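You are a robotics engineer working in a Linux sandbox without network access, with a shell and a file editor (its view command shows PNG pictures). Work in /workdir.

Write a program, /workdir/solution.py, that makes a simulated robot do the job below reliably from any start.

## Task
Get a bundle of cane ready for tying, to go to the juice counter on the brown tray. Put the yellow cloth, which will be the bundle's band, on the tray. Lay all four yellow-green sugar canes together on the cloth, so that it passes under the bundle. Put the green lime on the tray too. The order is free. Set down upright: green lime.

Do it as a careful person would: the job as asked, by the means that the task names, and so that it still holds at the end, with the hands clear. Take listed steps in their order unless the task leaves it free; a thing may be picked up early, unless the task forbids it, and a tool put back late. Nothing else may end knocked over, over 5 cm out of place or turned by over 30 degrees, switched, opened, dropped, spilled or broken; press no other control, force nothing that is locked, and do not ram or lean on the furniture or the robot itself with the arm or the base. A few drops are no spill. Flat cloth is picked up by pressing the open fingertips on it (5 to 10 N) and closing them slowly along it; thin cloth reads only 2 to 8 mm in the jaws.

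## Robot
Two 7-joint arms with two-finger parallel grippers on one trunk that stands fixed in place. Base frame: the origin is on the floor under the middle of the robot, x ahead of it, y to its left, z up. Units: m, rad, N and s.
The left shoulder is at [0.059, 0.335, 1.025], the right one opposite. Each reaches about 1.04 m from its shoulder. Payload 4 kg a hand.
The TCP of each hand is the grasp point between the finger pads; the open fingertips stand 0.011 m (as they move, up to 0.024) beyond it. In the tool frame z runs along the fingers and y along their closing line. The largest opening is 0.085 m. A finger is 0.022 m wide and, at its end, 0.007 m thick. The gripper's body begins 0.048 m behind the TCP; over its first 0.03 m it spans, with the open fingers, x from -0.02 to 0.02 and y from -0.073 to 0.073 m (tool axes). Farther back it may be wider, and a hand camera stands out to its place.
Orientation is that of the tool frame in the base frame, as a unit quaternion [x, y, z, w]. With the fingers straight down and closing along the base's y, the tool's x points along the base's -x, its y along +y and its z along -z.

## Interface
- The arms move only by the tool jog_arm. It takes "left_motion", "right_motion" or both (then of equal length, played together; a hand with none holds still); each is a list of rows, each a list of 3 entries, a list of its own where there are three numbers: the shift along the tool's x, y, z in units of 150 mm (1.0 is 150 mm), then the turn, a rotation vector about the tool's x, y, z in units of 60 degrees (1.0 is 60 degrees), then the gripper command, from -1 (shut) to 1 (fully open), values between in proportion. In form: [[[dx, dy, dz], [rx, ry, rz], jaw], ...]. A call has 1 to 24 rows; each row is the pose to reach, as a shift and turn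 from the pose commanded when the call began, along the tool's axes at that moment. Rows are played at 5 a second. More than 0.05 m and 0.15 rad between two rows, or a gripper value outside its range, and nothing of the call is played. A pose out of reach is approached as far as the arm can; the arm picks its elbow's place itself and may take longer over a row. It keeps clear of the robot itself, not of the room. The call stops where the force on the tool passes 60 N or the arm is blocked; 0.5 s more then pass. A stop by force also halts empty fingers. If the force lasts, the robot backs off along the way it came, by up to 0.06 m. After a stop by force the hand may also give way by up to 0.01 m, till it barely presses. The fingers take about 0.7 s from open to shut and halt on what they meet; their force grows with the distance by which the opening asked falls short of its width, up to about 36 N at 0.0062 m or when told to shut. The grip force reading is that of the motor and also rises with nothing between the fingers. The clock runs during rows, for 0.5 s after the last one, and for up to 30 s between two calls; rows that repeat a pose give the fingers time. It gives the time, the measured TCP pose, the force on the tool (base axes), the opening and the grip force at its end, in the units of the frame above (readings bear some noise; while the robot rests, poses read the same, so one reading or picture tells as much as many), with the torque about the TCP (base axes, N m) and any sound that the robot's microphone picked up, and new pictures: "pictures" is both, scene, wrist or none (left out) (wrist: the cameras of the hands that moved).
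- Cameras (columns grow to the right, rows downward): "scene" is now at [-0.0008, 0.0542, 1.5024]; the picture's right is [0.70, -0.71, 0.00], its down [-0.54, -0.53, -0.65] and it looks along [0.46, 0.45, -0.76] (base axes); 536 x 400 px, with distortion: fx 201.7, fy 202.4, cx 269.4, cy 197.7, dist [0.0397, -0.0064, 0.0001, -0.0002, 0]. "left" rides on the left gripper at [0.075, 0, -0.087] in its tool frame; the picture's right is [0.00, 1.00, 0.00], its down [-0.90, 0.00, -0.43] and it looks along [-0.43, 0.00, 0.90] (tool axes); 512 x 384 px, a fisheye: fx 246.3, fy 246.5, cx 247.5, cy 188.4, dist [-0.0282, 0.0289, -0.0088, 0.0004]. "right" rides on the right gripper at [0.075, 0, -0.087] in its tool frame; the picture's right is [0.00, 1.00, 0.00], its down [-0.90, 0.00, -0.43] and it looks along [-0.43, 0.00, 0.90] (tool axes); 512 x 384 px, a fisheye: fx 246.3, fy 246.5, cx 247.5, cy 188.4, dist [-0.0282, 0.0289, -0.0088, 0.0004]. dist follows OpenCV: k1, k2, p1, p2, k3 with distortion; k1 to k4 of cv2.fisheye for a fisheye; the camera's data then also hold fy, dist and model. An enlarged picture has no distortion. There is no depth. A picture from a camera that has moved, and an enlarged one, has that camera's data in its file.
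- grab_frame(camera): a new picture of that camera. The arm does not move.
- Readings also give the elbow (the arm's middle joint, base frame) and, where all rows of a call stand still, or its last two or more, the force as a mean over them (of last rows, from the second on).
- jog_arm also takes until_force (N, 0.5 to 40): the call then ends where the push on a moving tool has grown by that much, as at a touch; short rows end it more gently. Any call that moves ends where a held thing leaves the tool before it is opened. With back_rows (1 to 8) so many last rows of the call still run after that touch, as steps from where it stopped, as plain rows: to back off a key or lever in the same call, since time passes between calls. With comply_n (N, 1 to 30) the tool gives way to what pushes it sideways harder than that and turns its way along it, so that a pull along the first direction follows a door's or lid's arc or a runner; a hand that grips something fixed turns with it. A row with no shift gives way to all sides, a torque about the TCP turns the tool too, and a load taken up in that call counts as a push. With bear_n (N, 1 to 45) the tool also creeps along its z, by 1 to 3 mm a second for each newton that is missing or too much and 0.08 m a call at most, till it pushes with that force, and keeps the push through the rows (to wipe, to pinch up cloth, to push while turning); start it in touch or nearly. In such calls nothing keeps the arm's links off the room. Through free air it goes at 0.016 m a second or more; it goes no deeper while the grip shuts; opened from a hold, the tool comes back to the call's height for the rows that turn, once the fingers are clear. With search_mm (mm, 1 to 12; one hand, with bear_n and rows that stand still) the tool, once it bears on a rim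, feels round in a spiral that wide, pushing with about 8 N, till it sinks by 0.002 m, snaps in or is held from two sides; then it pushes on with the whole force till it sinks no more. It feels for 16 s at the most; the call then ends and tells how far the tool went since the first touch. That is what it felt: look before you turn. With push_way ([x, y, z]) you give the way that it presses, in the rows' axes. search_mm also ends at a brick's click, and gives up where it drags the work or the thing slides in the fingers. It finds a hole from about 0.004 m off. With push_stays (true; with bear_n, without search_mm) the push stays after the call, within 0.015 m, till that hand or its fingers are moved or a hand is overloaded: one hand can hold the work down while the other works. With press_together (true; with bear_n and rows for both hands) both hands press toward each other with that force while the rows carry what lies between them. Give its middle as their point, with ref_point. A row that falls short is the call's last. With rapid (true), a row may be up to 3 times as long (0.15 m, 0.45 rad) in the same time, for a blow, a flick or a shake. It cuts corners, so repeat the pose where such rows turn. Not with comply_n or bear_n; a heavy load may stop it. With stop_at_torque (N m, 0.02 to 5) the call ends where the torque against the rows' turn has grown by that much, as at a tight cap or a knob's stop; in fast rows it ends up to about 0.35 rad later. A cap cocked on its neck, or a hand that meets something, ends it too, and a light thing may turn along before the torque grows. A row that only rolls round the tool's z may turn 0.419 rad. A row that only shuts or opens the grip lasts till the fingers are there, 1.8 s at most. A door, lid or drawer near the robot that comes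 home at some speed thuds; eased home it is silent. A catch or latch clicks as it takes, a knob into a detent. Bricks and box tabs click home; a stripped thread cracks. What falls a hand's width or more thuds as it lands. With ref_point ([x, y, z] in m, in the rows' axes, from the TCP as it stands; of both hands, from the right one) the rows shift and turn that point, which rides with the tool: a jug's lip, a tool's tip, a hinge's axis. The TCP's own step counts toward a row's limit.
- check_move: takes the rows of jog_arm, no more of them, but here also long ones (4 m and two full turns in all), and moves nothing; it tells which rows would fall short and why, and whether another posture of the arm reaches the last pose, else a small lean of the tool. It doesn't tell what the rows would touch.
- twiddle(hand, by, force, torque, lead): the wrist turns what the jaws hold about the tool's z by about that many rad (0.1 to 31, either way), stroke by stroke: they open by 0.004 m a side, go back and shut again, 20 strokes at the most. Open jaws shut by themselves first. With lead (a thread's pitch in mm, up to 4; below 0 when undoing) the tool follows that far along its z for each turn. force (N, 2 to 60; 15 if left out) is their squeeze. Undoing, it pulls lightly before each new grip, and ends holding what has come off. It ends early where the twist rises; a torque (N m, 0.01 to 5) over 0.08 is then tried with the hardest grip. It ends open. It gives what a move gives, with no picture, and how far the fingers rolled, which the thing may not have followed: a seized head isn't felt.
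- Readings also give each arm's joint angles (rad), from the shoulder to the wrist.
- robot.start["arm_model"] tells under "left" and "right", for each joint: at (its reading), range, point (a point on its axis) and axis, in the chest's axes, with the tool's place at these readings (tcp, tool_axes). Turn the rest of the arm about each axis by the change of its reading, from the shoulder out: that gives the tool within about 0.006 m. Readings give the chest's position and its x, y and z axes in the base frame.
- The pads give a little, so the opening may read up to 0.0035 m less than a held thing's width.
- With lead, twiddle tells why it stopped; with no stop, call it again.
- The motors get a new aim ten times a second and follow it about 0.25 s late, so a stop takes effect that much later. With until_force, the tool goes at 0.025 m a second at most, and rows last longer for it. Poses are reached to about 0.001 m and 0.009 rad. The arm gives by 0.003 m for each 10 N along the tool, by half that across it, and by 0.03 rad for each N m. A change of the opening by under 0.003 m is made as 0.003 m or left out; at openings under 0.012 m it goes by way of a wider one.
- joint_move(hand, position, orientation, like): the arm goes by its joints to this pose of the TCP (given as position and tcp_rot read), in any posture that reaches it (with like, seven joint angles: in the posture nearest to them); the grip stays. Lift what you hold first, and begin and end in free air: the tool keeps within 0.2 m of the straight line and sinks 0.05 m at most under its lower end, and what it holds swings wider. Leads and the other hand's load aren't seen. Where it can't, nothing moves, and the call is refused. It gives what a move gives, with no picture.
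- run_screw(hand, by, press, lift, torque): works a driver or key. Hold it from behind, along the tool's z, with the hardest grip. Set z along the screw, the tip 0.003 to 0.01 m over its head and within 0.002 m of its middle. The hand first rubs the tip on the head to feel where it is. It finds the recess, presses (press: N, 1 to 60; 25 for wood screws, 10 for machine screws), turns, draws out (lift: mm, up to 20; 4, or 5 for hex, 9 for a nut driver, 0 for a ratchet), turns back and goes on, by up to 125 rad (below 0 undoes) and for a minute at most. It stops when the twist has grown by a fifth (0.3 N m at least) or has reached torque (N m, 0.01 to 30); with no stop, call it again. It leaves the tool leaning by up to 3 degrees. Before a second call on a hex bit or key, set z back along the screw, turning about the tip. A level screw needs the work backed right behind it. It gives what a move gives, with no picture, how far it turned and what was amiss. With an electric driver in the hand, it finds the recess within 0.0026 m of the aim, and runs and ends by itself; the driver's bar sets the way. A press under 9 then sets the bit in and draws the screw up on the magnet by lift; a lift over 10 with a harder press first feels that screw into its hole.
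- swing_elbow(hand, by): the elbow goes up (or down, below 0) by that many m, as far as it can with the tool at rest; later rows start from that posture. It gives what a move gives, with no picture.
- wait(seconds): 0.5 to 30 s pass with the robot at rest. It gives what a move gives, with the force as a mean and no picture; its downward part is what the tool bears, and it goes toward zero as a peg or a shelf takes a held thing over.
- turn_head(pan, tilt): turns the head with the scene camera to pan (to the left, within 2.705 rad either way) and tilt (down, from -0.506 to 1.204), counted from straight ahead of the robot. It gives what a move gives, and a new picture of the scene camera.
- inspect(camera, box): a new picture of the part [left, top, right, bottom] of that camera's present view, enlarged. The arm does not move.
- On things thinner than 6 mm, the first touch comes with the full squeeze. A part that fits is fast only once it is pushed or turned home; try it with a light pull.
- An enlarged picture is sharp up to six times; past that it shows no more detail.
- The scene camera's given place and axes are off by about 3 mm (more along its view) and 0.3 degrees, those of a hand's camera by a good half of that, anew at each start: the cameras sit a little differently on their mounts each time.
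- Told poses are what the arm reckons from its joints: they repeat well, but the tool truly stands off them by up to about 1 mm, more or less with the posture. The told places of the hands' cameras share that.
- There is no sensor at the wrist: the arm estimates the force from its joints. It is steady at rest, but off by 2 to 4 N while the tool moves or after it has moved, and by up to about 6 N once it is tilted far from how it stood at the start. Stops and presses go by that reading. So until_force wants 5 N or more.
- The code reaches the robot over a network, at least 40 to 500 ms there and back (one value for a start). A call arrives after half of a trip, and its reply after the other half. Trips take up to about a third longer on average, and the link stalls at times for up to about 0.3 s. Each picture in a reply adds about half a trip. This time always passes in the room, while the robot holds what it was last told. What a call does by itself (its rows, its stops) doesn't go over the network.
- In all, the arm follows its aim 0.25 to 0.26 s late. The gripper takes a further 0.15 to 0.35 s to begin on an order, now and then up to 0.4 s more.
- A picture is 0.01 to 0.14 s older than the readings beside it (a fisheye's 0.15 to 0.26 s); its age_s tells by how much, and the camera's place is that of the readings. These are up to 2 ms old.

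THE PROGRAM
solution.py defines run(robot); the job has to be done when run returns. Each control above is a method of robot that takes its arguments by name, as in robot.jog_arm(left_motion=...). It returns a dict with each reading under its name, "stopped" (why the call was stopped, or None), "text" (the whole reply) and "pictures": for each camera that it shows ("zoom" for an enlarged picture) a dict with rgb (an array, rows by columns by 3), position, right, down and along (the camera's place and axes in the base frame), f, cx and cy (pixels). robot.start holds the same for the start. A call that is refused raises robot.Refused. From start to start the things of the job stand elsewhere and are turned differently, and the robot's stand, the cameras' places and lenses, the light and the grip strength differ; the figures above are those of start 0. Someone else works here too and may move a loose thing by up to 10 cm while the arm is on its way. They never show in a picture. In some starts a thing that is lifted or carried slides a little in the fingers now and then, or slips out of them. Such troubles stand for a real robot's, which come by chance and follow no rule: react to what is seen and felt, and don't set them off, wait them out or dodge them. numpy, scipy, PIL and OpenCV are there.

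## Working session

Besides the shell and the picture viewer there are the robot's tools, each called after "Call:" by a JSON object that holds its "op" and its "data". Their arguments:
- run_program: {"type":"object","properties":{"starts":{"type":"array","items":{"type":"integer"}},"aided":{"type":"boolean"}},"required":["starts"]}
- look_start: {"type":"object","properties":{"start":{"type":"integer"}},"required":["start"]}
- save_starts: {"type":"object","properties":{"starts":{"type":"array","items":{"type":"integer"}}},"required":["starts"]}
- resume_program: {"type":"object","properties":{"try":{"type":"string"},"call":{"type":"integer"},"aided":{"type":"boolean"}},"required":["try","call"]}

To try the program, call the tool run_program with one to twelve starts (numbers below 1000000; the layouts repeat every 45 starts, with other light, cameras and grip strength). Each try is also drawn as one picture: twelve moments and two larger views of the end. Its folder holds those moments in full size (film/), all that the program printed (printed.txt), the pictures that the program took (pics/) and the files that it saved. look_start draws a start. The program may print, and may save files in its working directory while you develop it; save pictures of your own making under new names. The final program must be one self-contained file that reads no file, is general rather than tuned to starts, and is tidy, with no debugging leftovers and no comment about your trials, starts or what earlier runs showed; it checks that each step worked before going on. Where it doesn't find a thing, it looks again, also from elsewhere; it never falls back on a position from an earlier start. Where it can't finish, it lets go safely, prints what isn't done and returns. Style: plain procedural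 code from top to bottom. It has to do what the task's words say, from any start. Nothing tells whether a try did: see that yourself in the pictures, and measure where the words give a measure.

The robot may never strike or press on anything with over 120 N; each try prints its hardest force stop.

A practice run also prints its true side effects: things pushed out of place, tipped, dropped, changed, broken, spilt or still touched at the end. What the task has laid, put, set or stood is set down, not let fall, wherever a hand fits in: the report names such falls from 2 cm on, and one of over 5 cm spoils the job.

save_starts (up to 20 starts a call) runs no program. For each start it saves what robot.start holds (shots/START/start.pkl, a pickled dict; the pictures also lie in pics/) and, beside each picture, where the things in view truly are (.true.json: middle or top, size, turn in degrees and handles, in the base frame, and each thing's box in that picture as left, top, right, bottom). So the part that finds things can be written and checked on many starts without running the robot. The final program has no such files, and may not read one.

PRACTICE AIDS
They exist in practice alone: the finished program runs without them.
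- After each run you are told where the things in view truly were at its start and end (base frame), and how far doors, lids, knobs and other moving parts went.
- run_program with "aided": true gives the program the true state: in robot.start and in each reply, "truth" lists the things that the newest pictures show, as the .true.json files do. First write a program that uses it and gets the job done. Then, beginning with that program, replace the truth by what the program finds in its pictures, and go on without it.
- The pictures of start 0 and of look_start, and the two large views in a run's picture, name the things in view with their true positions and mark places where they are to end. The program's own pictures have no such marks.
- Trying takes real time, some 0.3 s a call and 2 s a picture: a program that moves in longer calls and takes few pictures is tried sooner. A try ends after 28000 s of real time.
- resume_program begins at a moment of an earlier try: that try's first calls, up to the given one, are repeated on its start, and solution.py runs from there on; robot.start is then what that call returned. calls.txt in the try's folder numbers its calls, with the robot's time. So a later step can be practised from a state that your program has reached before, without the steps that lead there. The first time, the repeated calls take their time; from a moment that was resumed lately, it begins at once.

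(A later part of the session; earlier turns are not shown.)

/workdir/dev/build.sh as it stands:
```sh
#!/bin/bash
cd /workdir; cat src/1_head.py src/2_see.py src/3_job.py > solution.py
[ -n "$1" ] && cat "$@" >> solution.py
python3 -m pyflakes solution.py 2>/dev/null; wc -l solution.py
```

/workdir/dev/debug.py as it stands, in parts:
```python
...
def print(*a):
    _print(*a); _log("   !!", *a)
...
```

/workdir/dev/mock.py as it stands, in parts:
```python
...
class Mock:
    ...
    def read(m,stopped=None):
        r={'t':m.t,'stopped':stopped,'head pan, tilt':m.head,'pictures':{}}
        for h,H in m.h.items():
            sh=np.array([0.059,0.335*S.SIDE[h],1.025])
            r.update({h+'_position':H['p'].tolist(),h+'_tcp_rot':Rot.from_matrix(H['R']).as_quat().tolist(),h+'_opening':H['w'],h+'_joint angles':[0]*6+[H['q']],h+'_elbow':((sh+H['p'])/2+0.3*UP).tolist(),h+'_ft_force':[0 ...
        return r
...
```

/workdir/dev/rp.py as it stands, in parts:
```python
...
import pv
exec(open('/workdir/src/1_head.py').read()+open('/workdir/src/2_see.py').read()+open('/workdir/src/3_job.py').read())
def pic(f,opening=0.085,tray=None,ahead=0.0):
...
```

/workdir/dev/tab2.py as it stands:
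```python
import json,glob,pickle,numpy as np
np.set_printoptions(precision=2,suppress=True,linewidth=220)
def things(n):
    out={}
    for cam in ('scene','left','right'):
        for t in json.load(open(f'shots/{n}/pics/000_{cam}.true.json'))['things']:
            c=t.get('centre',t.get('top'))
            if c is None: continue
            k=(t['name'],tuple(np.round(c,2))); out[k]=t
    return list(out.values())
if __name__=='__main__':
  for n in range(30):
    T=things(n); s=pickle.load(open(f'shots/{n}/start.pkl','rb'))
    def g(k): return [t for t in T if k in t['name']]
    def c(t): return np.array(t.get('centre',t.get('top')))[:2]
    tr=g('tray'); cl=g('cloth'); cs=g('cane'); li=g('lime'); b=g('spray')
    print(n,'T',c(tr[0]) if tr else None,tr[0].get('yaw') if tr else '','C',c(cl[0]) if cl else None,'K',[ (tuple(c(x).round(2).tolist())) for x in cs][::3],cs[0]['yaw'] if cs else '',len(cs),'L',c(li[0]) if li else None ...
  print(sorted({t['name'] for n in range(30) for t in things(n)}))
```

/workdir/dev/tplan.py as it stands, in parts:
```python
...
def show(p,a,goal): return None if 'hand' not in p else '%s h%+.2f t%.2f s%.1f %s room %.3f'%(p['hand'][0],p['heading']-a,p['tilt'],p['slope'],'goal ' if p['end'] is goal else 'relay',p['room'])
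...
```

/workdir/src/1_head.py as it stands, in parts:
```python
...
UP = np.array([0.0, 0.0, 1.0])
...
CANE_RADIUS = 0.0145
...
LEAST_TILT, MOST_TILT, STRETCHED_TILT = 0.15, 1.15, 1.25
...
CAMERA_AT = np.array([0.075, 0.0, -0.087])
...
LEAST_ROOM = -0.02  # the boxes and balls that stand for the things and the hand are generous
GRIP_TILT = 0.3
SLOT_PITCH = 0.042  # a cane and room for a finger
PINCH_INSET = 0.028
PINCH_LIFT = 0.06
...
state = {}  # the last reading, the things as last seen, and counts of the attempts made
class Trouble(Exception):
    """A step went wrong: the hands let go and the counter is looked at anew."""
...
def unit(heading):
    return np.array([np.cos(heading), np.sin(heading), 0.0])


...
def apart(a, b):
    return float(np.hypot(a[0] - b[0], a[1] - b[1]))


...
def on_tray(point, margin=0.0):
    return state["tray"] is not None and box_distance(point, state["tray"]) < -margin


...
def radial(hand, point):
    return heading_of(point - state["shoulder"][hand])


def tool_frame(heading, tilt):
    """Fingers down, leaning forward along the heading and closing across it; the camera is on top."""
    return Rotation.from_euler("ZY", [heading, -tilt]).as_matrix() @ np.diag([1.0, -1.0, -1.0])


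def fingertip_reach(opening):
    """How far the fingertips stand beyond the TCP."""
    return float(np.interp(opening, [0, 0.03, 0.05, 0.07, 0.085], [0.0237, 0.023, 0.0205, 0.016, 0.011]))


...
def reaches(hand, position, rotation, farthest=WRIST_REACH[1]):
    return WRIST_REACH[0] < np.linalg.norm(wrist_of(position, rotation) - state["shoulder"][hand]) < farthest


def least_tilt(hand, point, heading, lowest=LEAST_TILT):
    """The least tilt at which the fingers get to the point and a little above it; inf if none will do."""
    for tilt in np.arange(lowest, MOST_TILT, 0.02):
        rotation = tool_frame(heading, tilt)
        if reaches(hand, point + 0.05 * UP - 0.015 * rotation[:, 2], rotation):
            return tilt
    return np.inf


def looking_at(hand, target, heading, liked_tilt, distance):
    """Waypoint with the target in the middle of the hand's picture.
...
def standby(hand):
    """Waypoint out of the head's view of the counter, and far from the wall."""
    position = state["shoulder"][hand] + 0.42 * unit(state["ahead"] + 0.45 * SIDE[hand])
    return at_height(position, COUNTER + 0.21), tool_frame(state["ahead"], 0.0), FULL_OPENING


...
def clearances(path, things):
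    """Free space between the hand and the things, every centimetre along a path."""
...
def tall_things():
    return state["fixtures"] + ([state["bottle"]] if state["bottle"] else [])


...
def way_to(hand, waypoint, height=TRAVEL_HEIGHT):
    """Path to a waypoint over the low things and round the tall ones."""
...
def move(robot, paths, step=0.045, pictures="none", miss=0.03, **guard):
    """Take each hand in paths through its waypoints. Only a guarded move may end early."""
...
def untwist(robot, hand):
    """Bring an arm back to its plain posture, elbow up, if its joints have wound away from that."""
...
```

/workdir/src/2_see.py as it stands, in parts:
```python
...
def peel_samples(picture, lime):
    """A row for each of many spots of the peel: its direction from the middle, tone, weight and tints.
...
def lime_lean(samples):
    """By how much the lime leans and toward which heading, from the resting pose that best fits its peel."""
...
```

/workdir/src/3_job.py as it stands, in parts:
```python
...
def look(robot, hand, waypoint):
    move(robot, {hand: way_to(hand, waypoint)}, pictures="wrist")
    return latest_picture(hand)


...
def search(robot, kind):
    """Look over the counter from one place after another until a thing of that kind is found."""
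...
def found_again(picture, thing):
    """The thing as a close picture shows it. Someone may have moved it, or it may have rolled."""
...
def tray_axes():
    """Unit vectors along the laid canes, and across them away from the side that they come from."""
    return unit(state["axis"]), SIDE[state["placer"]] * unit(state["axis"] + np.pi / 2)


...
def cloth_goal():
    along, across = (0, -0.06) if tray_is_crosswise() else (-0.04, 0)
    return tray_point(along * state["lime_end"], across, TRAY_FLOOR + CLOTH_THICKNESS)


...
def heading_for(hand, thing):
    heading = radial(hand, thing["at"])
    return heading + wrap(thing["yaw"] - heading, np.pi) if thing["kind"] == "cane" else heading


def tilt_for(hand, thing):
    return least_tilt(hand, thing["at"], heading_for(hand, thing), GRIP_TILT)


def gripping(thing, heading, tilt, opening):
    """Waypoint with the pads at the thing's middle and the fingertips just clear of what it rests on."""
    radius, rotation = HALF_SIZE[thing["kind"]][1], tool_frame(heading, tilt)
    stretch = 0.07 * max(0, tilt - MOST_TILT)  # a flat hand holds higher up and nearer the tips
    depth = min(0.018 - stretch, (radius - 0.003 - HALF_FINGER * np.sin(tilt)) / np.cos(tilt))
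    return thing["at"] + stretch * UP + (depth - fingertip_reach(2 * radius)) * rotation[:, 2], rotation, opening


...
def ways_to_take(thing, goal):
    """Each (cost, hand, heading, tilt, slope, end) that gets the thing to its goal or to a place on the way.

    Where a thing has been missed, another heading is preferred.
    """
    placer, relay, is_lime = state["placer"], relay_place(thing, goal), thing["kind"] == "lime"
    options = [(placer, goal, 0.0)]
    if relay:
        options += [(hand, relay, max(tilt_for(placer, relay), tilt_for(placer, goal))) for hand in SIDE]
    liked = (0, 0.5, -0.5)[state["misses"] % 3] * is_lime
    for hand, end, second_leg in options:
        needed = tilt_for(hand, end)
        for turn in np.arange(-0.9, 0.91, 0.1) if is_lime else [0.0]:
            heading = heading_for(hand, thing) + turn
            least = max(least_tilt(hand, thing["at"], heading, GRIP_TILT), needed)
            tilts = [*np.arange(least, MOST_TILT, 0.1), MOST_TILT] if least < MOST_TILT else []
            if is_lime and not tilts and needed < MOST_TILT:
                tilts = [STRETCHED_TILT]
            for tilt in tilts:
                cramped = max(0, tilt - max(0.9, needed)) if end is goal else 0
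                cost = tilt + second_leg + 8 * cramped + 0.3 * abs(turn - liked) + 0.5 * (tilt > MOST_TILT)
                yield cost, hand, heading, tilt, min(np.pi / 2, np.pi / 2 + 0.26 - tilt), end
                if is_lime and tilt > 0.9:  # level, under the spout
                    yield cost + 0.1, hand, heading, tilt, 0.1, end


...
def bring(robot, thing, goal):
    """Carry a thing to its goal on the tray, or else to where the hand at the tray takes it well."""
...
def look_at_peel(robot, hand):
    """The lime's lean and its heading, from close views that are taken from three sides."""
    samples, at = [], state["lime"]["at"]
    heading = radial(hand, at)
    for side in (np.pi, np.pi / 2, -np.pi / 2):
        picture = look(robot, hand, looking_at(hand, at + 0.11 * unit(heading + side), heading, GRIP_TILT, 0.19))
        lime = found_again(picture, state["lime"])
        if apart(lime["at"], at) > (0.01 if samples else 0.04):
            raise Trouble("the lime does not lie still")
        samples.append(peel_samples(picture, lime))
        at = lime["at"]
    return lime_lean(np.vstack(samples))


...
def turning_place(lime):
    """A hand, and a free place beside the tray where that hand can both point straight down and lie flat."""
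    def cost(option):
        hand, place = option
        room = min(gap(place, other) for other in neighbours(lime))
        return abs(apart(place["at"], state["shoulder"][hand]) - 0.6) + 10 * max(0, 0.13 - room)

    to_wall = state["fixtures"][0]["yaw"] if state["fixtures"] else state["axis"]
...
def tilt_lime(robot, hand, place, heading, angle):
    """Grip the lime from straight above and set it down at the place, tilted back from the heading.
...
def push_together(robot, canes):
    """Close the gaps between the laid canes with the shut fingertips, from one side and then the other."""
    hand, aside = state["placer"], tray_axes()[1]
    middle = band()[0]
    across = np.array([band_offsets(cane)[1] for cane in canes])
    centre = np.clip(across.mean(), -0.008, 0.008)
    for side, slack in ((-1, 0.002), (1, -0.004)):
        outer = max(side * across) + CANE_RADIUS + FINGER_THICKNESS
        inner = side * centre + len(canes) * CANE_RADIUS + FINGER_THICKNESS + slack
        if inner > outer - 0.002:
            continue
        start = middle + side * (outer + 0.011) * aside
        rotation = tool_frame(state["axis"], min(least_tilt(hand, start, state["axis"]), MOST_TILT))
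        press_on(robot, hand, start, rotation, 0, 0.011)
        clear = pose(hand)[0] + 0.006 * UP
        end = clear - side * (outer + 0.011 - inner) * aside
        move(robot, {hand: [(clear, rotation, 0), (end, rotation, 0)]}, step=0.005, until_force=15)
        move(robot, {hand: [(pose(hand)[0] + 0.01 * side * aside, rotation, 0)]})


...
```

```bash
cd /workdir && python3 - <<'E'
def edit(p):
    global s,path
    path=p; s=open(p).read()
def rep(a,b,n=1):
    global s
    assert s.count(a)==n,(a,s.count(a)); s=s.replace(a,b); open(path,'w').write(s)
edit('/workdir/src/1_head.py')
rep('''def least_tilt(hand, point, heading, lowest=LEAST_TILT):
    """The least tilt at which the fingers get to the point and a little above it; inf if none will do."""
    for tilt in np.arange(lowest, MOST_TILT, 0.02):
        rotation = tool_frame(heading, tilt)
        if reaches(hand, point + 0.05 * UP - 0.015 * rotation[:, 2], rotation):
            return tilt
    return np.inf
''','''def gets_to(hand, point, heading, tilt):
    """Whether the fingers get to the point and a little above it."""
    rotation = tool_frame(heading, tilt)
    return reaches(hand, point + 0.05 * UP - 0.015 * rotation[:, 2], rotation)


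def least_tilt(hand, point, heading):
    """The least tilt at which the fingers get to the point; inf if none will do."""
    tilts = np.arange(LEAST_TILT, MOST_TILT, 0.02)
    return next((tilt for tilt in tilts if gets_to(hand, point, heading, tilt)), np.inf)
''')
rep("GRIP_TILT = 0.3\n",'GRIP_TILT = 0.3\nMOST_GRIP_TILT = {"lime": MOST_TILT, "cane": 0.98}  # any flatter, and the hand\'s body touches the cane\n')
edit('/workdir/src/3_job.py')
rep('''def tilt_for(hand, thing):
    return least_tilt(hand, thing["at"], heading_for(hand, thing), GRIP_TILT)
''','''def grip_point(thing, heading, tilt):
    """The thing's middle; but a hand that has to lie flat to reach holds a cane nearer its end."""
    return thing["at"] - (thing["kind"] == "cane") * 0.3 * max(0, tilt - 0.8) * unit(heading)


def tilt_for(hand, thing, turn=0.0):
    """The least tilt at which the hand can grip the thing; inf if none will do."""
    heading, tilts = heading_for(hand, thing) + turn, np.arange(GRIP_TILT, MOST_GRIP_TILT[thing["kind"]], 0.02)
    return next((tilt for tilt in tilts if gets_to(hand, grip_point(thing, heading, tilt), heading, tilt)), np.inf)
''')
rep('''    """Waypoint with the pads at the thing's middle and''','''    """Waypoint with the pads at the grip point and''')
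rep('''    return thing["at"] + stretch * UP + (depth - fingertip_reach(2 * radius)) * rotation[:, 2], rotation, opening
''','''    point = grip_point(thing, heading, tilt) + stretch * UP
    return point + (depth - fingertip_reach(2 * radius)) * rotation[:, 2], rotation, opening
''')
rep('''    liked = (0, 0.5, -0.5)[state["misses"] % 3] * is_lime
''','''    liked, most = (0, 0.5, -0.5)[state["misses"] % 3] * is_lime, MOST_GRIP_TILT[thing["kind"]]
''')
rep('''            heading = heading_for(hand, thing) + turn
            least = max(least_tilt(hand, thing["at"], heading, GRIP_TILT), needed)
            tilts = [*np.arange(least, MOST_TILT, 0.1), MOST_TILT] if least < MOST_TILT else []
            if is_lime and not tilts and needed < MOST_TILT:
''','''            heading, least = heading_for(hand, thing) + turn, max(tilt_for(hand, thing, turn), needed)
            tilts = [*np.arange(least, most, 0.1), most] if least < most else []
            if is_lime and not tilts and needed < most:
''')
rep('''    samples, at = [], state["lime"]["at"]
    heading = radial(hand, at)
    for side in (np.pi, np.pi / 2, -np.pi / 2):
        picture = look(robot, hand, looking_at(hand, at + 0.11 * unit(heading + side), heading, GRIP_TILT, 0.19))
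        lime = found_again(picture, state["lime"])
        if apart(lime["at"], at) > (0.01 if samples else 0.04):
            raise Trouble("the lime does not lie still")
        samples.append(peel_samples(picture, lime))
        at = lime["at"]
    return lime_lean(np.vstack(samples))
''','''    samples, places, heading = [], [], radial(hand, state["lime"]["at"])
    for side in (np.pi, np.pi / 2, -np.pi / 2):
        target = state["lime"]["at"] + 0.11 * unit(heading + side)
        picture = look(robot, hand, looking_at(hand, target, heading, GRIP_TILT, 0.19))
        lime = found_again(picture, state["lime"])
        samples.append(peel_samples(picture, lime))
        places.append(lime["at"])
    if np.ptp(places, axis=0).max() > 0.015:
        raise Trouble("the lime does not lie still")
    lime["at"] = np.mean(places, axis=0)
    return lime_lean(np.vstack(samples))
''')
rep('''        return abs(apart(place["at"], state["shoulder"][hand]) - 0.6) + 10 * max(0, 0.13 - room)
''','''        elsewhere = apart(place["at"], lime["at"]) > 0.05
        return abs(apart(place["at"], state["shoulder"][hand]) - 0.6) + 10 * max(0, 0.13 - room) + 0.04 * elsewhere
''')
rep('''    centre = np.clip(across.mean(), -0.008, 0.008)
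    for side, slack in ((-1, 0.002), (1, -0.004)):
''','''    centre, pushes = np.clip(across.mean(), -0.008, 0.008), ((-1, 0.002), (1, -0.004))
    if least_tilt(hand, middle + (across.max() + 0.025) * aside, state["axis"]) > MOST_TILT:  # the far side is too far
        centre, pushes = across.max() - (len(canes) - 1) * CANE_RADIUS, ((-1, -0.004),)
    for side, slack in pushes:
''')
E
cat dev/tplan.py dev/tturn.py
```

```text
import sys,pickle,time; sys.path.insert(0,'/workdir/dev')
from tab2 import *
exec(open('solution.py').read())
def setup(s):
    T=things(s); st=pickle.load(open(f'shots/{s}/start.pkl','rb'))
    cl=[t for t in T if 'cloth' in t['name']][0]['centre']; ca=[t for t in T if 'cane' in t['name']]
    a=np.radians(ca[0]['yaw']+90); a=(a+np.pi/2)%np.pi-np.pi/2
    B=lambda u,v,z=0.9: at_height(np.array(cl)+(u-0.647)*unit(a)+(v+0.002)*unit(a+np.pi/2),z)
    state.clear(); state.update(reading=st,shoulder={h:np.add(st["chest position"], st["arm_model"][h]["point"][1]) for h in SIDE},ahead=st['head pan, tilt'][0],cast={},jaw=dict.fromkeys(SIDE,0.085),placer=None,misses=0,tray=None)
    tr=[t for t in T if 'tray' in t['name']]
    note_tray({'kind':'tray','at':np.array(tr[0].get('centre',tr[0].get('top'))),'yaw':np.radians(tr[0]['yaw']+90)} if tr else {'kind':'tray','at':B(0.62,0.41),'yaw':a})
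    state['fixtures']=[{'kind':k,'at':B(1.01+d,-0.2),'yaw':a} for k,d in BEHIND_BUTTON.items()]
    state['bottle']={'kind':'bottle','at':B(0.995,0.05),'yaw':a}
    state['canes']=[{'kind':'cane','at':B(0.75,v,0.9145),'yaw':a} for v in (-0.16,-0.225,-0.29,-0.35)]
    state['lime']={'kind':'lime','at':np.array([t for t in T if 'lime' in t['name']][0]['centre']),'yaw':0.}
    return a,B
def show(p,a,goal): return None if 'hand' not in p else '%s h%+.2f t%.2f s%.1f %s room %.3f'%(p['hand'][0],p['heading']-a,p['tilt'],p['slope'],'goal ' if p['end'] is goal else 'relay',p['room'])
if __name__=='__main__':
  for s in range(30):
    a,B=setup(s); g=lime_goal(); t=time.time()
    p=plan_carry(state['lime'],g); dt=time.time()-t
    ks=[]; slot={'kind':'cane','at':cloth_goal()+0.0145*UP,'yaw':state['axis']}
    lime=state['lime']; state['lime']=None
    for c in list(state['canes']):
        q=plan_carry(c,slot); ks.append('hand' in q and '%s%.1f/%d'%(q['hand'][0],q['tilt'],q['room']*1000)); state['canes'].remove(c) if False else state['canes'].pop(0)
    state['lime']=lime
    p2=plan_carry(lime,g)
    print(s,show(p,a,g),'|',show(p2,a,g) if show(p2,a,g)!=show(p,a,g) else '',ks,'%.1fs'%dt)
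import sys; sys.path.insert(0,'/workdir/dev')
from tplan import *
for s in range(30):
    a,B=setup(s); O=B(0,0)
    state['canes']=[{'kind':'cane','at':cloth_goal()+k*0.029*tray_axes()[1]+0.0145*UP,'yaw':state['axis']} for k in (-1.5,-0.5,0.5,1.5)]
    lime=state['lime']=lime_goal(); hand,place=turning_place(lime); p=plan_carry(lime,place)
    rooms=[]
    for t in (1,-1):
        l=gripping(place,radial(hand,place['at'])+t,1.15,0); rooms.append((round(clearances([l,raised(l,0.1)],state['fixtures']+neighbours(lime)).min(),3),reaches(hand,*l[:2])))
    looks=[reaches(state['placer'],*looking_at(state['placer'],lime['at'],radial(state['placer'],lime['at'])+t,k,0.22)[:2]) for t,k in ((0.7,1),(-0.7,1),(0,0.3))]
    print(s,state['placer'][0],'skew %.0f'%np.degrees(state['axis']-a),hand,'D %.3f'%apart(place['at'],state['shoulder'][hand]),'uv',np.round(local(place['at'],O,a),2),show(p,a,place),rooms,'limeD %.2f'%apart(lime['at'],state['shoulder'][state['placer']]),all(looks))
```

```bash
cd /workdir && sh dev/build.sh && python3 - <<'E'
p='dev/tturn.py'; s=open(p).read()
a=s.index("    looks=["); b=s.index("    print(s,")
s=s[:a]+'''    def views(h,at):
        out=[]
        for side in (np.pi,np.pi/2,-np.pi/2):
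            hd=radial(h,at); w=looking_at(h,at+0.11*unit(hd+side),hd,GRIP_TILT,0.19); eye=w[0]+w[1]@CAMERA_AT; d=eye-at
            out.append('%s%.0f/z%.2f/r%.2f'%('' if reaches(h,*w[:2]) else '!!',np.degrees(np.arccos(d[2]/np.linalg.norm(d))),w[0][2]-0.9,clearances([w,w],tall_things()).min()))
        return ' '.join(out)
    slot={'kind':'cane','at':cloth_goal()+0.063*tray_axes()[1]+0.0145*UP,'yaw':state['axis']}
    print(s,state['placer'][0],hand[0],'D %.2f'%apart(place['at'],state['shoulder'][hand]),show(p,a,place),[r[0].item() for r in rooms],'|',views(state['placer'],lime['at']),'|',views(hand,place['at']),'| slot %.2f push %.2f'%(tilt_for(state['placer'],slot),least_tilt(state['placer'],slot['at']+0.025*tray_axes()[1]-0.0145*UP,state['axis'])))
'''
open(p,'w').write(s)
E
python3 dev/tturn.py; python3 dev/tplan.py
```

```text
1404 solution.py
0 l l D 0.58 l h+0.87 t0.30 s1.5 goal  room 0.026 [0.212, 0.125] | 9/z0.11/r0.40 32/z0.11/r0.42 32/z0.11/r0.27 | 15/z0.11/r0.22 31/z0.11/r0.09 31/z0.11/r0.27 | slot 0.30 push 0.15
1 l r D 0.60 l h+0.88 t0.32 s1.5 goal  room 0.026 [0.172, 0.17] | 24/z0.11/r0.45 31/z0.11/r0.40 31/z0.11/r0.30 | 18/z0.11/r0.25 31/z0.11/r0.21 31/z0.11/r0.17 | slot 0.30 push 0.15
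2 l r D 0.61 l h+0.52 t0.42 s1.4 goal  room 0.017 [0.028, 0.12] | 24/z0.11/r0.59 31/z0.11/r0.66 31/z0.11/r0.45 | 18/z0.11/r0.26 31/z0.11/r0.38 31/z0.11/r0.18 | slot 0.86 push 0.99
3 l r D 0.63 l h+0.89 t0.62 s1.2 goal  room 0.026 [0.189, 0.168] | 24/z0.11/r0.47 31/z0.11/r0.39 31/z0.11/r0.31 | 21/z0.11/r0.27 31/z0.11/r0.18 31/z0.11/r0.21 | slot 0.30 push 0.15
4 l r D 0.60 l h+0.12 t0.30 s1.5 goal  room 0.016 [0.194, 0.132] | 24/z0.11/r0.39 31/z0.11/r0.32 31/z0.11/r0.24 | 17/z0.11/r0.29 31/z0.11/r0.32 31/z0.11/r0.16 | slot 0.30 push 0.15
5 l r D 0.60 l h+0.89 t0.46 s1.4 goal  room 0.026 [0.206, 0.151] | 24/z0.11/r0.52 31/z0.11/r0.43 31/z0.11/r0.37 | 17/z0.11/r0.28 31/z0.11/r0.25 31/z0.11/r0.19 | slot 0.30 push 0.15
6 l r D 0.60 l h+0.95 t0.30 s1.5 goal  room 0.025 [0.166, 0.148] | 21/z0.11/r0.48 31/z0.11/r0.42 31/z0.11/r0.34 | 17/z0.11/r0.25 31/z0.11/r0.26 31/z0.11/r0.14 | slot 0.30 push 0.15
7 l r D 0.60 l h+0.91 t0.30 s1.5 goal  room 0.026 [0.166, 0.139] | 22/z0.11/r0.48 31/z0.11/r0.40 31/z0.11/r0.35 | 17/z0.11/r0.25 31/z0.11/r0.27 31/z0.11/r0.13 | slot 0.30 push 0.15
8 l r D 0.54 l h+0.82 t0.68 s1.2 goal  room 0.024 [0.099, 0.106] | 25/z0.11/r0.51 31/z0.10/r0.57 31/z0.10/r0.37 | 9/z0.11/r0.24 31/z0.11/r0.33 31/z0.11/r0.12 | slot 0.66 push 0.69
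9 l r D 0.60 l h+0.80 t0.32 s1.5 goal  room 0.024 [0.162, 0.137] | 24/z0.11/r0.46 31/z0.11/r0.39 31/z0.11/r0.31 | 17/z0.11/r0.24 31/z0.11/r0.24 31/z0.11/r0.14 | slot 0.30 push 0.15
10 l r D 0.60 l h+0.83 t0.30 s1.5 goal  room 0.026 [0.193, 0.118] | 20/z0.11/r0.49 31/z0.11/r0.44 31/z0.11/r0.34 | 17/z0.11/r0.30 31/z0.11/r0.34 31/z0.11/r0.17 | slot 0.30 push 0.15
11 l r D 0.63 l h+0.86 t0.52 s1.3 goal  room 0.025 [0.188, 0.183] | 24/z0.11/r0.46 31/z0.11/r0.40 31/z0.11/r0.30 | 21/z0.11/r0.27 31/z0.11/r0.19 31/z0.11/r0.20 | slot 0.30 push 0.15
12 l r D 0.60 l h+0.87 t0.34 s1.5 goal  room 0.026 [0.172, 0.171] | 24/z0.11/r0.45 31/z0.11/r0.40 31/z0.11/r0.30 | 17/z0.11/r0.24 31/z0.11/r0.21 31/z0.11/r0.17 | slot 0.30 push 0.15
13 l r D 0.60 l h+0.88 t0.30 s1.5 goal  room 0.026 [0.17, 0.154] | 24/z0.11/r0.46 31/z0.11/r0.42 31/z0.11/r0.31 | 18/z0.11/r0.26 31/z0.11/r0.26 31/z0.11/r0.14 | slot 0.30 push 0.15
14 l r D 0.60 l h+0.43 t0.44 s1.4 goal  room 0.018 [0.03, 0.122] | 24/z0.11/r0.59 31/z0.11/r0.66 31/z0.11/r0.45 | 17/z0.11/r0.26 31/z0.11/r0.38 31/z0.11/r0.18 | slot 0.86 push 1.03
15 l r D 0.60 l h+0.80 t0.34 s1.5 goal  room 0.024 [0.165, 0.141] | 24/z0.11/r0.46 31/z0.11/r0.39 31/z0.11/r0.31 | 17/z0.11/r0.24 31/z0.11/r0.23 31/z0.11/r0.15 | slot 0.30 push 0.15
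16 l r D 0.60 l h+0.82 t0.30 s1.5 goal  room 0.025 [0.171, 0.137] | 22/z0.11/r0.47 31/z0.11/r0.41 31/z0.11/r0.32 | 18/z0.11/r0.26 31/z0.11/r0.27 31/z0.11/r0.14 | slot 0.30 push 0.15
17 l r D 0.60 l h+0.83 t0.30 s1.5 goal  room 0.025 [0.165, 0.109] | 22/z0.11/r0.47 31/z0.11/r0.38 31/z0.11/r0.32 | 18/z0.11/r0.26 31/z0.11/r0.27 31/z0.11/r0.13 | slot 0.30 push 0.15
18 l r D 0.60 l h+0.87 t0.30 s1.5 goal  room 0.026 [0.165, 0.164] | 24/z0.11/r0.45 31/z0.11/r0.40 31/z0.11/r0.30 | 18/z0.11/r0.25 31/z0.11/r0.22 31/z0.11/r0.15 | slot 0.30 push 0.15
19 l r D 0.63 l h+0.85 t0.52 s1.3 goal  room 0.025 [0.188, 0.183] | 24/z0.11/r0.46 31/z0.11/r0.40 31/z0.11/r0.30 | 21/z0.11/r0.27 31/z0.11/r0.19 31/z0.11/r0.20 | slot 0.30 push 0.15
20 l r D 0.60 l h+0.80 t0.30 s1.5 goal  room 0.026 [0.181, 0.162] | 24/z0.11/r0.47 31/z0.11/r0.42 31/z0.11/r0.32 | 18/z0.11/r0.27 31/z0.11/r0.28 31/z0.11/r0.15 | slot 0.30 push 0.15
21 l r D 0.60 l h+0.80 t0.32 s1.5 goal  room 0.024 [0.162, 0.137] | 24/z0.11/r0.46 31/z0.11/r0.39 31/z0.11/r0.31 | 17/z0.11/r0.24 31/z0.11/r0.24 31/z0.11/r0.14 | slot 0.30 push 0.15
22 l r D 0.60 l h+0.95 t0.30 s1.5 goal  room 0.026 [0.176, 0.142] | 21/z0.11/r0.49 31/z0.11/r0.42 31/z0.11/r0.34 | 17/z0.11/r0.26 31/z0.11/r0.28 31/z0.11/r0.14 | slot 0.30 push 0.15
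23 l r D 0.60 l h+0.80 t0.30 s1.5 goal  room 0.024 [0.162, 0.137] | 24/z0.11/r0.46 31/z0.11/r0.39 31/z0.11/r0.31 | 17/z0.11/r0.24 31/z0.11/r0.24 31/z0.11/r0.14 | slot 0.30 push 0.15
24 l r D 0.60 l h+0.87 t0.30 s1.5 goal  room 0.026 [0.165, 0.164] | 24/z0.11/r0.45 31/z0.11/r0.40 31/z0.11/r0.30 | 18/z0.11/r0.25 31/z0.11/r0.22 31/z0.11/r0.15 | slot 0.30 push 0.15
25 l r D 0.64 l h+0.86 t0.52 s1.3 goal  room 0.025 [0.188, 0.183] | 24/z0.11/r0.46 31/z0.11/r0.40 31/z0.11/r0.30 | 22/z0.11/r0.27 31/z0.11/r0.19 31/z0.11/r0.20 | slot 0.30 push 0.15
26 l r D 0.60 l h+0.80 t0.32 s1.5 goal  room 0.024 [0.162, 0.137] | 24/z0.11/r0.46 31/z0.11/r0.39 31/z0.11/r0.31 | 17/z0.11/r0.24 31/z0.11/r0.24 31/z0.11/r0.14 | slot 0.30 push 0.15
27 l r D 0.60 l h+0.88 t0.34 s1.5 goal  room 0.025 [0.159, 0.133] | 22/z0.11/r0.46 31/z0.11/r0.39 31/z0.11/r0.31 | 17/z0.11/r0.24 31/z0.11/r0.22 31/z0.11/r0.14 | slot 0.30 push 0.15
28 l r D 0.60 l h+0.82 t0.34 s1.5 goal  room 0.025 [0.163, 0.114] | 22/z0.11/r0.47 31/z0.11/r0.38 31/z0.11/r0.32 | 18/z0.11/r0.25 31/z0.11/r0.26 31/z0.11/r0.13 | slot 0.30 push 0.15
29 l r D 0.60 l h+0.70 t0.30 s1.5 goal  room 0.026 [0.179, 0.168] | 24/z0.11/r0.46 31/z0.11/r0.41 31/z0.11/r0.31 | 18/z0.11/r0.27 31/z0.11/r0.29 31/z0.11/r0.14 | slot 0.30 push 0.15
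0 l h-0.79 t1.04 s0.8 relay room 0.025 | l h-0.89 t0.86 s1.0 goal  room 0.019 ['l0.3/41', 'l0.3/35', 'l0.3/76', 'l0.4/135'] 0.4s
1 l h-0.47 t1.14 s0.7 relay room 0.011 | l h-0.47 t1.14 s0.7 relay room 0.043 ['l0.6/78', 'r0.3/35', 'r0.3/76', 'r0.3/122'] 0.3s
2 r h-0.19 t0.68 s1.2 relay room 0.022 |  ['l0.7/101', 'l0.7/98', 'l0.7/121', 'l0.8/174'] 0.2s
3 l h-0.23 t0.78 s1.1 goal  room 0.042 |  ['r0.5/61', 'r0.4/54', 'r0.4/86', 'r0.4/132'] 0.1s
4 l h-0.29 t0.64 s1.2 goal  room 0.043 |  ['r0.3/41', 'r0.3/35', 'r0.3/76', 'r0.3/122'] 0.0s
5 r h+0.28 t0.82 s1.0 relay room 0.043 |  ['r0.4/48', 'r0.3/40', 'r0.4/84', 'r0.4/135'] 0.1s
6 l h-0.47 t0.76 s1.1 goal  room 0.027 | l h-0.47 t0.76 s1.1 goal  room 0.073 ['r0.3/41', 'r0.3/35', 'r0.3/76', 'r0.3/122'] 0.1s
7 l h-0.27 t0.56 s1.3 goal  room 0.048 |  ['r0.3/41', 'r0.3/35', 'r0.3/76', 'r0.3/122'] 0.0s
8 r h-0.38 t0.82 s1.0 relay room 0.026 |  ['l0.7/98', 'l0.8/101', 'l0.8/136', 'r0.3/122'] 0.2s
9 l h-0.35 t0.46 s1.4 goal  room 0.037 |  ['r0.3/41', 'r0.3/35', 'r0.3/76', 'r0.3/122'] 0.0s
10 r h-0.12 t1.04 s0.1 relay room 0.004 | r h-0.32 t1.15 s0.7 relay room 0.028 ['r0.3/41', 'r0.3/35', 'r0.3/76', 'r0.3/122'] 0.2s
11 l h-0.49 t0.92 s0.9 goal  room 0.025 | l h-0.39 t0.92 s0.9 goal  room 0.059 ['l0.7/101', 'r0.5/60', 'r0.4/86', 'r0.4/135'] 0.1s
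12 l h-0.16 t0.50 s1.3 goal  room 0.034 |  ['l0.6/81', 'r0.3/35', 'r0.3/76', 'r0.3/122'] 0.0s
13 l h-0.21 t0.56 s1.3 goal  room 0.048 |  ['r0.3/41', 'r0.3/35', 'r0.3/76', 'r0.3/122'] 0.0s
14 r h+0.13 t0.64 s1.2 relay room 0.015 |  ['l0.7/101', 'l0.7/98', 'l0.7/121', 'l0.8/174'] 0.2s
15 l h-0.28 t0.92 s0.9 goal  room 0.007 |  ['r0.3/41', 'r0.3/35', 'r0.3/76', 'r0.3/122'] 0.1s
16 r h+0.07 t0.80 s1.0 relay room 0.024 |  ['r0.3/41', 'r0.3/35', 'r0.3/76', 'r0.3/122'] 0.1s
17 l h-0.36 t0.64 s1.2 goal  room 0.050 |  ['r0.3/41', 'r0.3/35', 'r0.3/76', 'r0.3/122'] 0.0s
18 l h-0.26 t0.46 s1.4 goal  room 0.025 |  ['r0.3/41', 'r0.3/35', 'r0.3/76', 'r0.3/122'] 0.0s
19 l h-0.28 t0.78 s1.1 goal  room 0.059 |  ['l0.7/101', 'r0.5/60', 'r0.4/86', 'r0.4/135'] 0.0s
20 r h+0.12 t1.02 s0.8 relay room 0.024 | r h+0.22 t0.98 s0.1 relay room 0.026 ['r0.3/41', 'r0.3/35', 'r0.3/76', 'r0.3/122'] 0.1s
21 l h-0.46 t0.66 s1.2 goal  room 0.045 | l h-0.46 t0.66 s1.2 goal  room 0.092 ['r0.3/41', 'r0.3/35', 'r0.3/76', 'r0.3/122'] 0.0s
22 r h-0.22 t1.02 s0.1 relay room 0.004 | r h-0.32 t1.15 s0.7 relay room 0.027 ['r0.3/41', 'r0.3/35', 'r0.3/76', 'r0.3/122'] 0.2s
23 l h-0.46 t0.62 s1.2 goal  room 0.057 | l h-0.46 t0.62 s1.2 goal  room 0.102 ['r0.3/41', 'r0.3/35', 'r0.3/76', 'r0.3/122'] 0.0s
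24 l h-0.33 t0.54 s1.3 goal  room 0.063 |  ['r0.3/41', 'r0.3/35', 'r0.3/76', 'r0.3/122'] 0.0s
25 l h-0.18 t0.78 s1.1 goal  room 0.042 |  ['l0.7/101', 'r0.5/63', 'r0.5/90', 'r0.4/137'] 0.1s
26 r h+0.31 t0.84 s1.0 relay room 0.018 |  ['r0.3/41', 'r0.3/35', 'r0.3/76', 'r0.3/122'] 0.1s
27 l h-0.44 t0.68 s1.2 goal  room 0.059 | l h-0.44 t0.68 s1.2 goal  room 0.080 ['r0.3/41', 'r0.3/35', 'r0.3/76', 'r0.3/122'] 0.1s
28 l h-0.86 t0.74 s1.1 goal  room 0.024 | l h-0.56 t0.70 s1.1 goal  room 0.096 ['r0.3/41', 'r0.3/35', 'r0.3/76', 'r0.3/122'] 0.1s
29 l h-0.41 t0.90 s0.9 goal  room 0.019 | l h-0.41 t0.90 s0.9 goal  room 0.037 ['r0.3/41', 'r0.3/35', 'r0.3/76', 'r0.3/122'] 0.1s
```

```bash
cd /workdir && cat > dev/tip.py <<'E'

# ---- development: tip the lime on purpose, and keep the peel views
import pickle as _pk
_data, _tips, _truths, _views = [], [0], [], []
_check0, _lean0, _found1, _samples0 = check_lime, lime_lean, found_again, peel_samples
def check_lime(robot):
    if _tips[0]:
        return _check0(robot)
    _tips[0] = 1; rng = np.random.default_rng(int(_re.search(r"start(\d+)", _os.getcwd()).group(1))); placer = state["placer"]
    look_at_peel(robot, placer)
    hand, place = turning_place(state["lime"]); bring(robot, state["lime"], place)
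    move(robot, {placer: way_to(placer, standby(placer))})
    for _ in range(rng.choice([1, 2, 2])):
        untwist(robot, hand); look_at_peel(robot, hand)
        tilt_lime(robot, hand, place, rng.uniform(-np.pi, np.pi), rng.choice([0.65, 1.15]))
    print("TIPPED ON PURPOSE")
def found_again(picture, thing):
    _truths[:] = [t for t in state["reading"].get("truth", []) if t["name"] == "green lime"] or _truths
    return _found1(picture, thing)
def peel_samples(p, l):
    _views.append(({k: v for k, v in p.items() if k not in ("smooth", "hidden")}, l["at"].copy()))
    return _samples0(p, l)
def lime_lean(samples):
    lean, heading = _lean0(samples)
    _data.append(dict(views=_views[-3:], truth=_truths[0] if _truths else None, tray=bool(on_tray(_views[-1][1]))))
    _pk.dump(_data, open("peel.pkl", "wb"))
    print("LEAN %.0f toward %.0f, %s, truly %s" % (np.degrees(lean), np.degrees(heading), "tray" if _data[-1]["tray"] else "counter", _truths and _truths[0]["tilt"]))
    return lean, heading
E
sh dev/build.sh dev/debug.py dev/tip.py
```

```text
1484 solution.py
```

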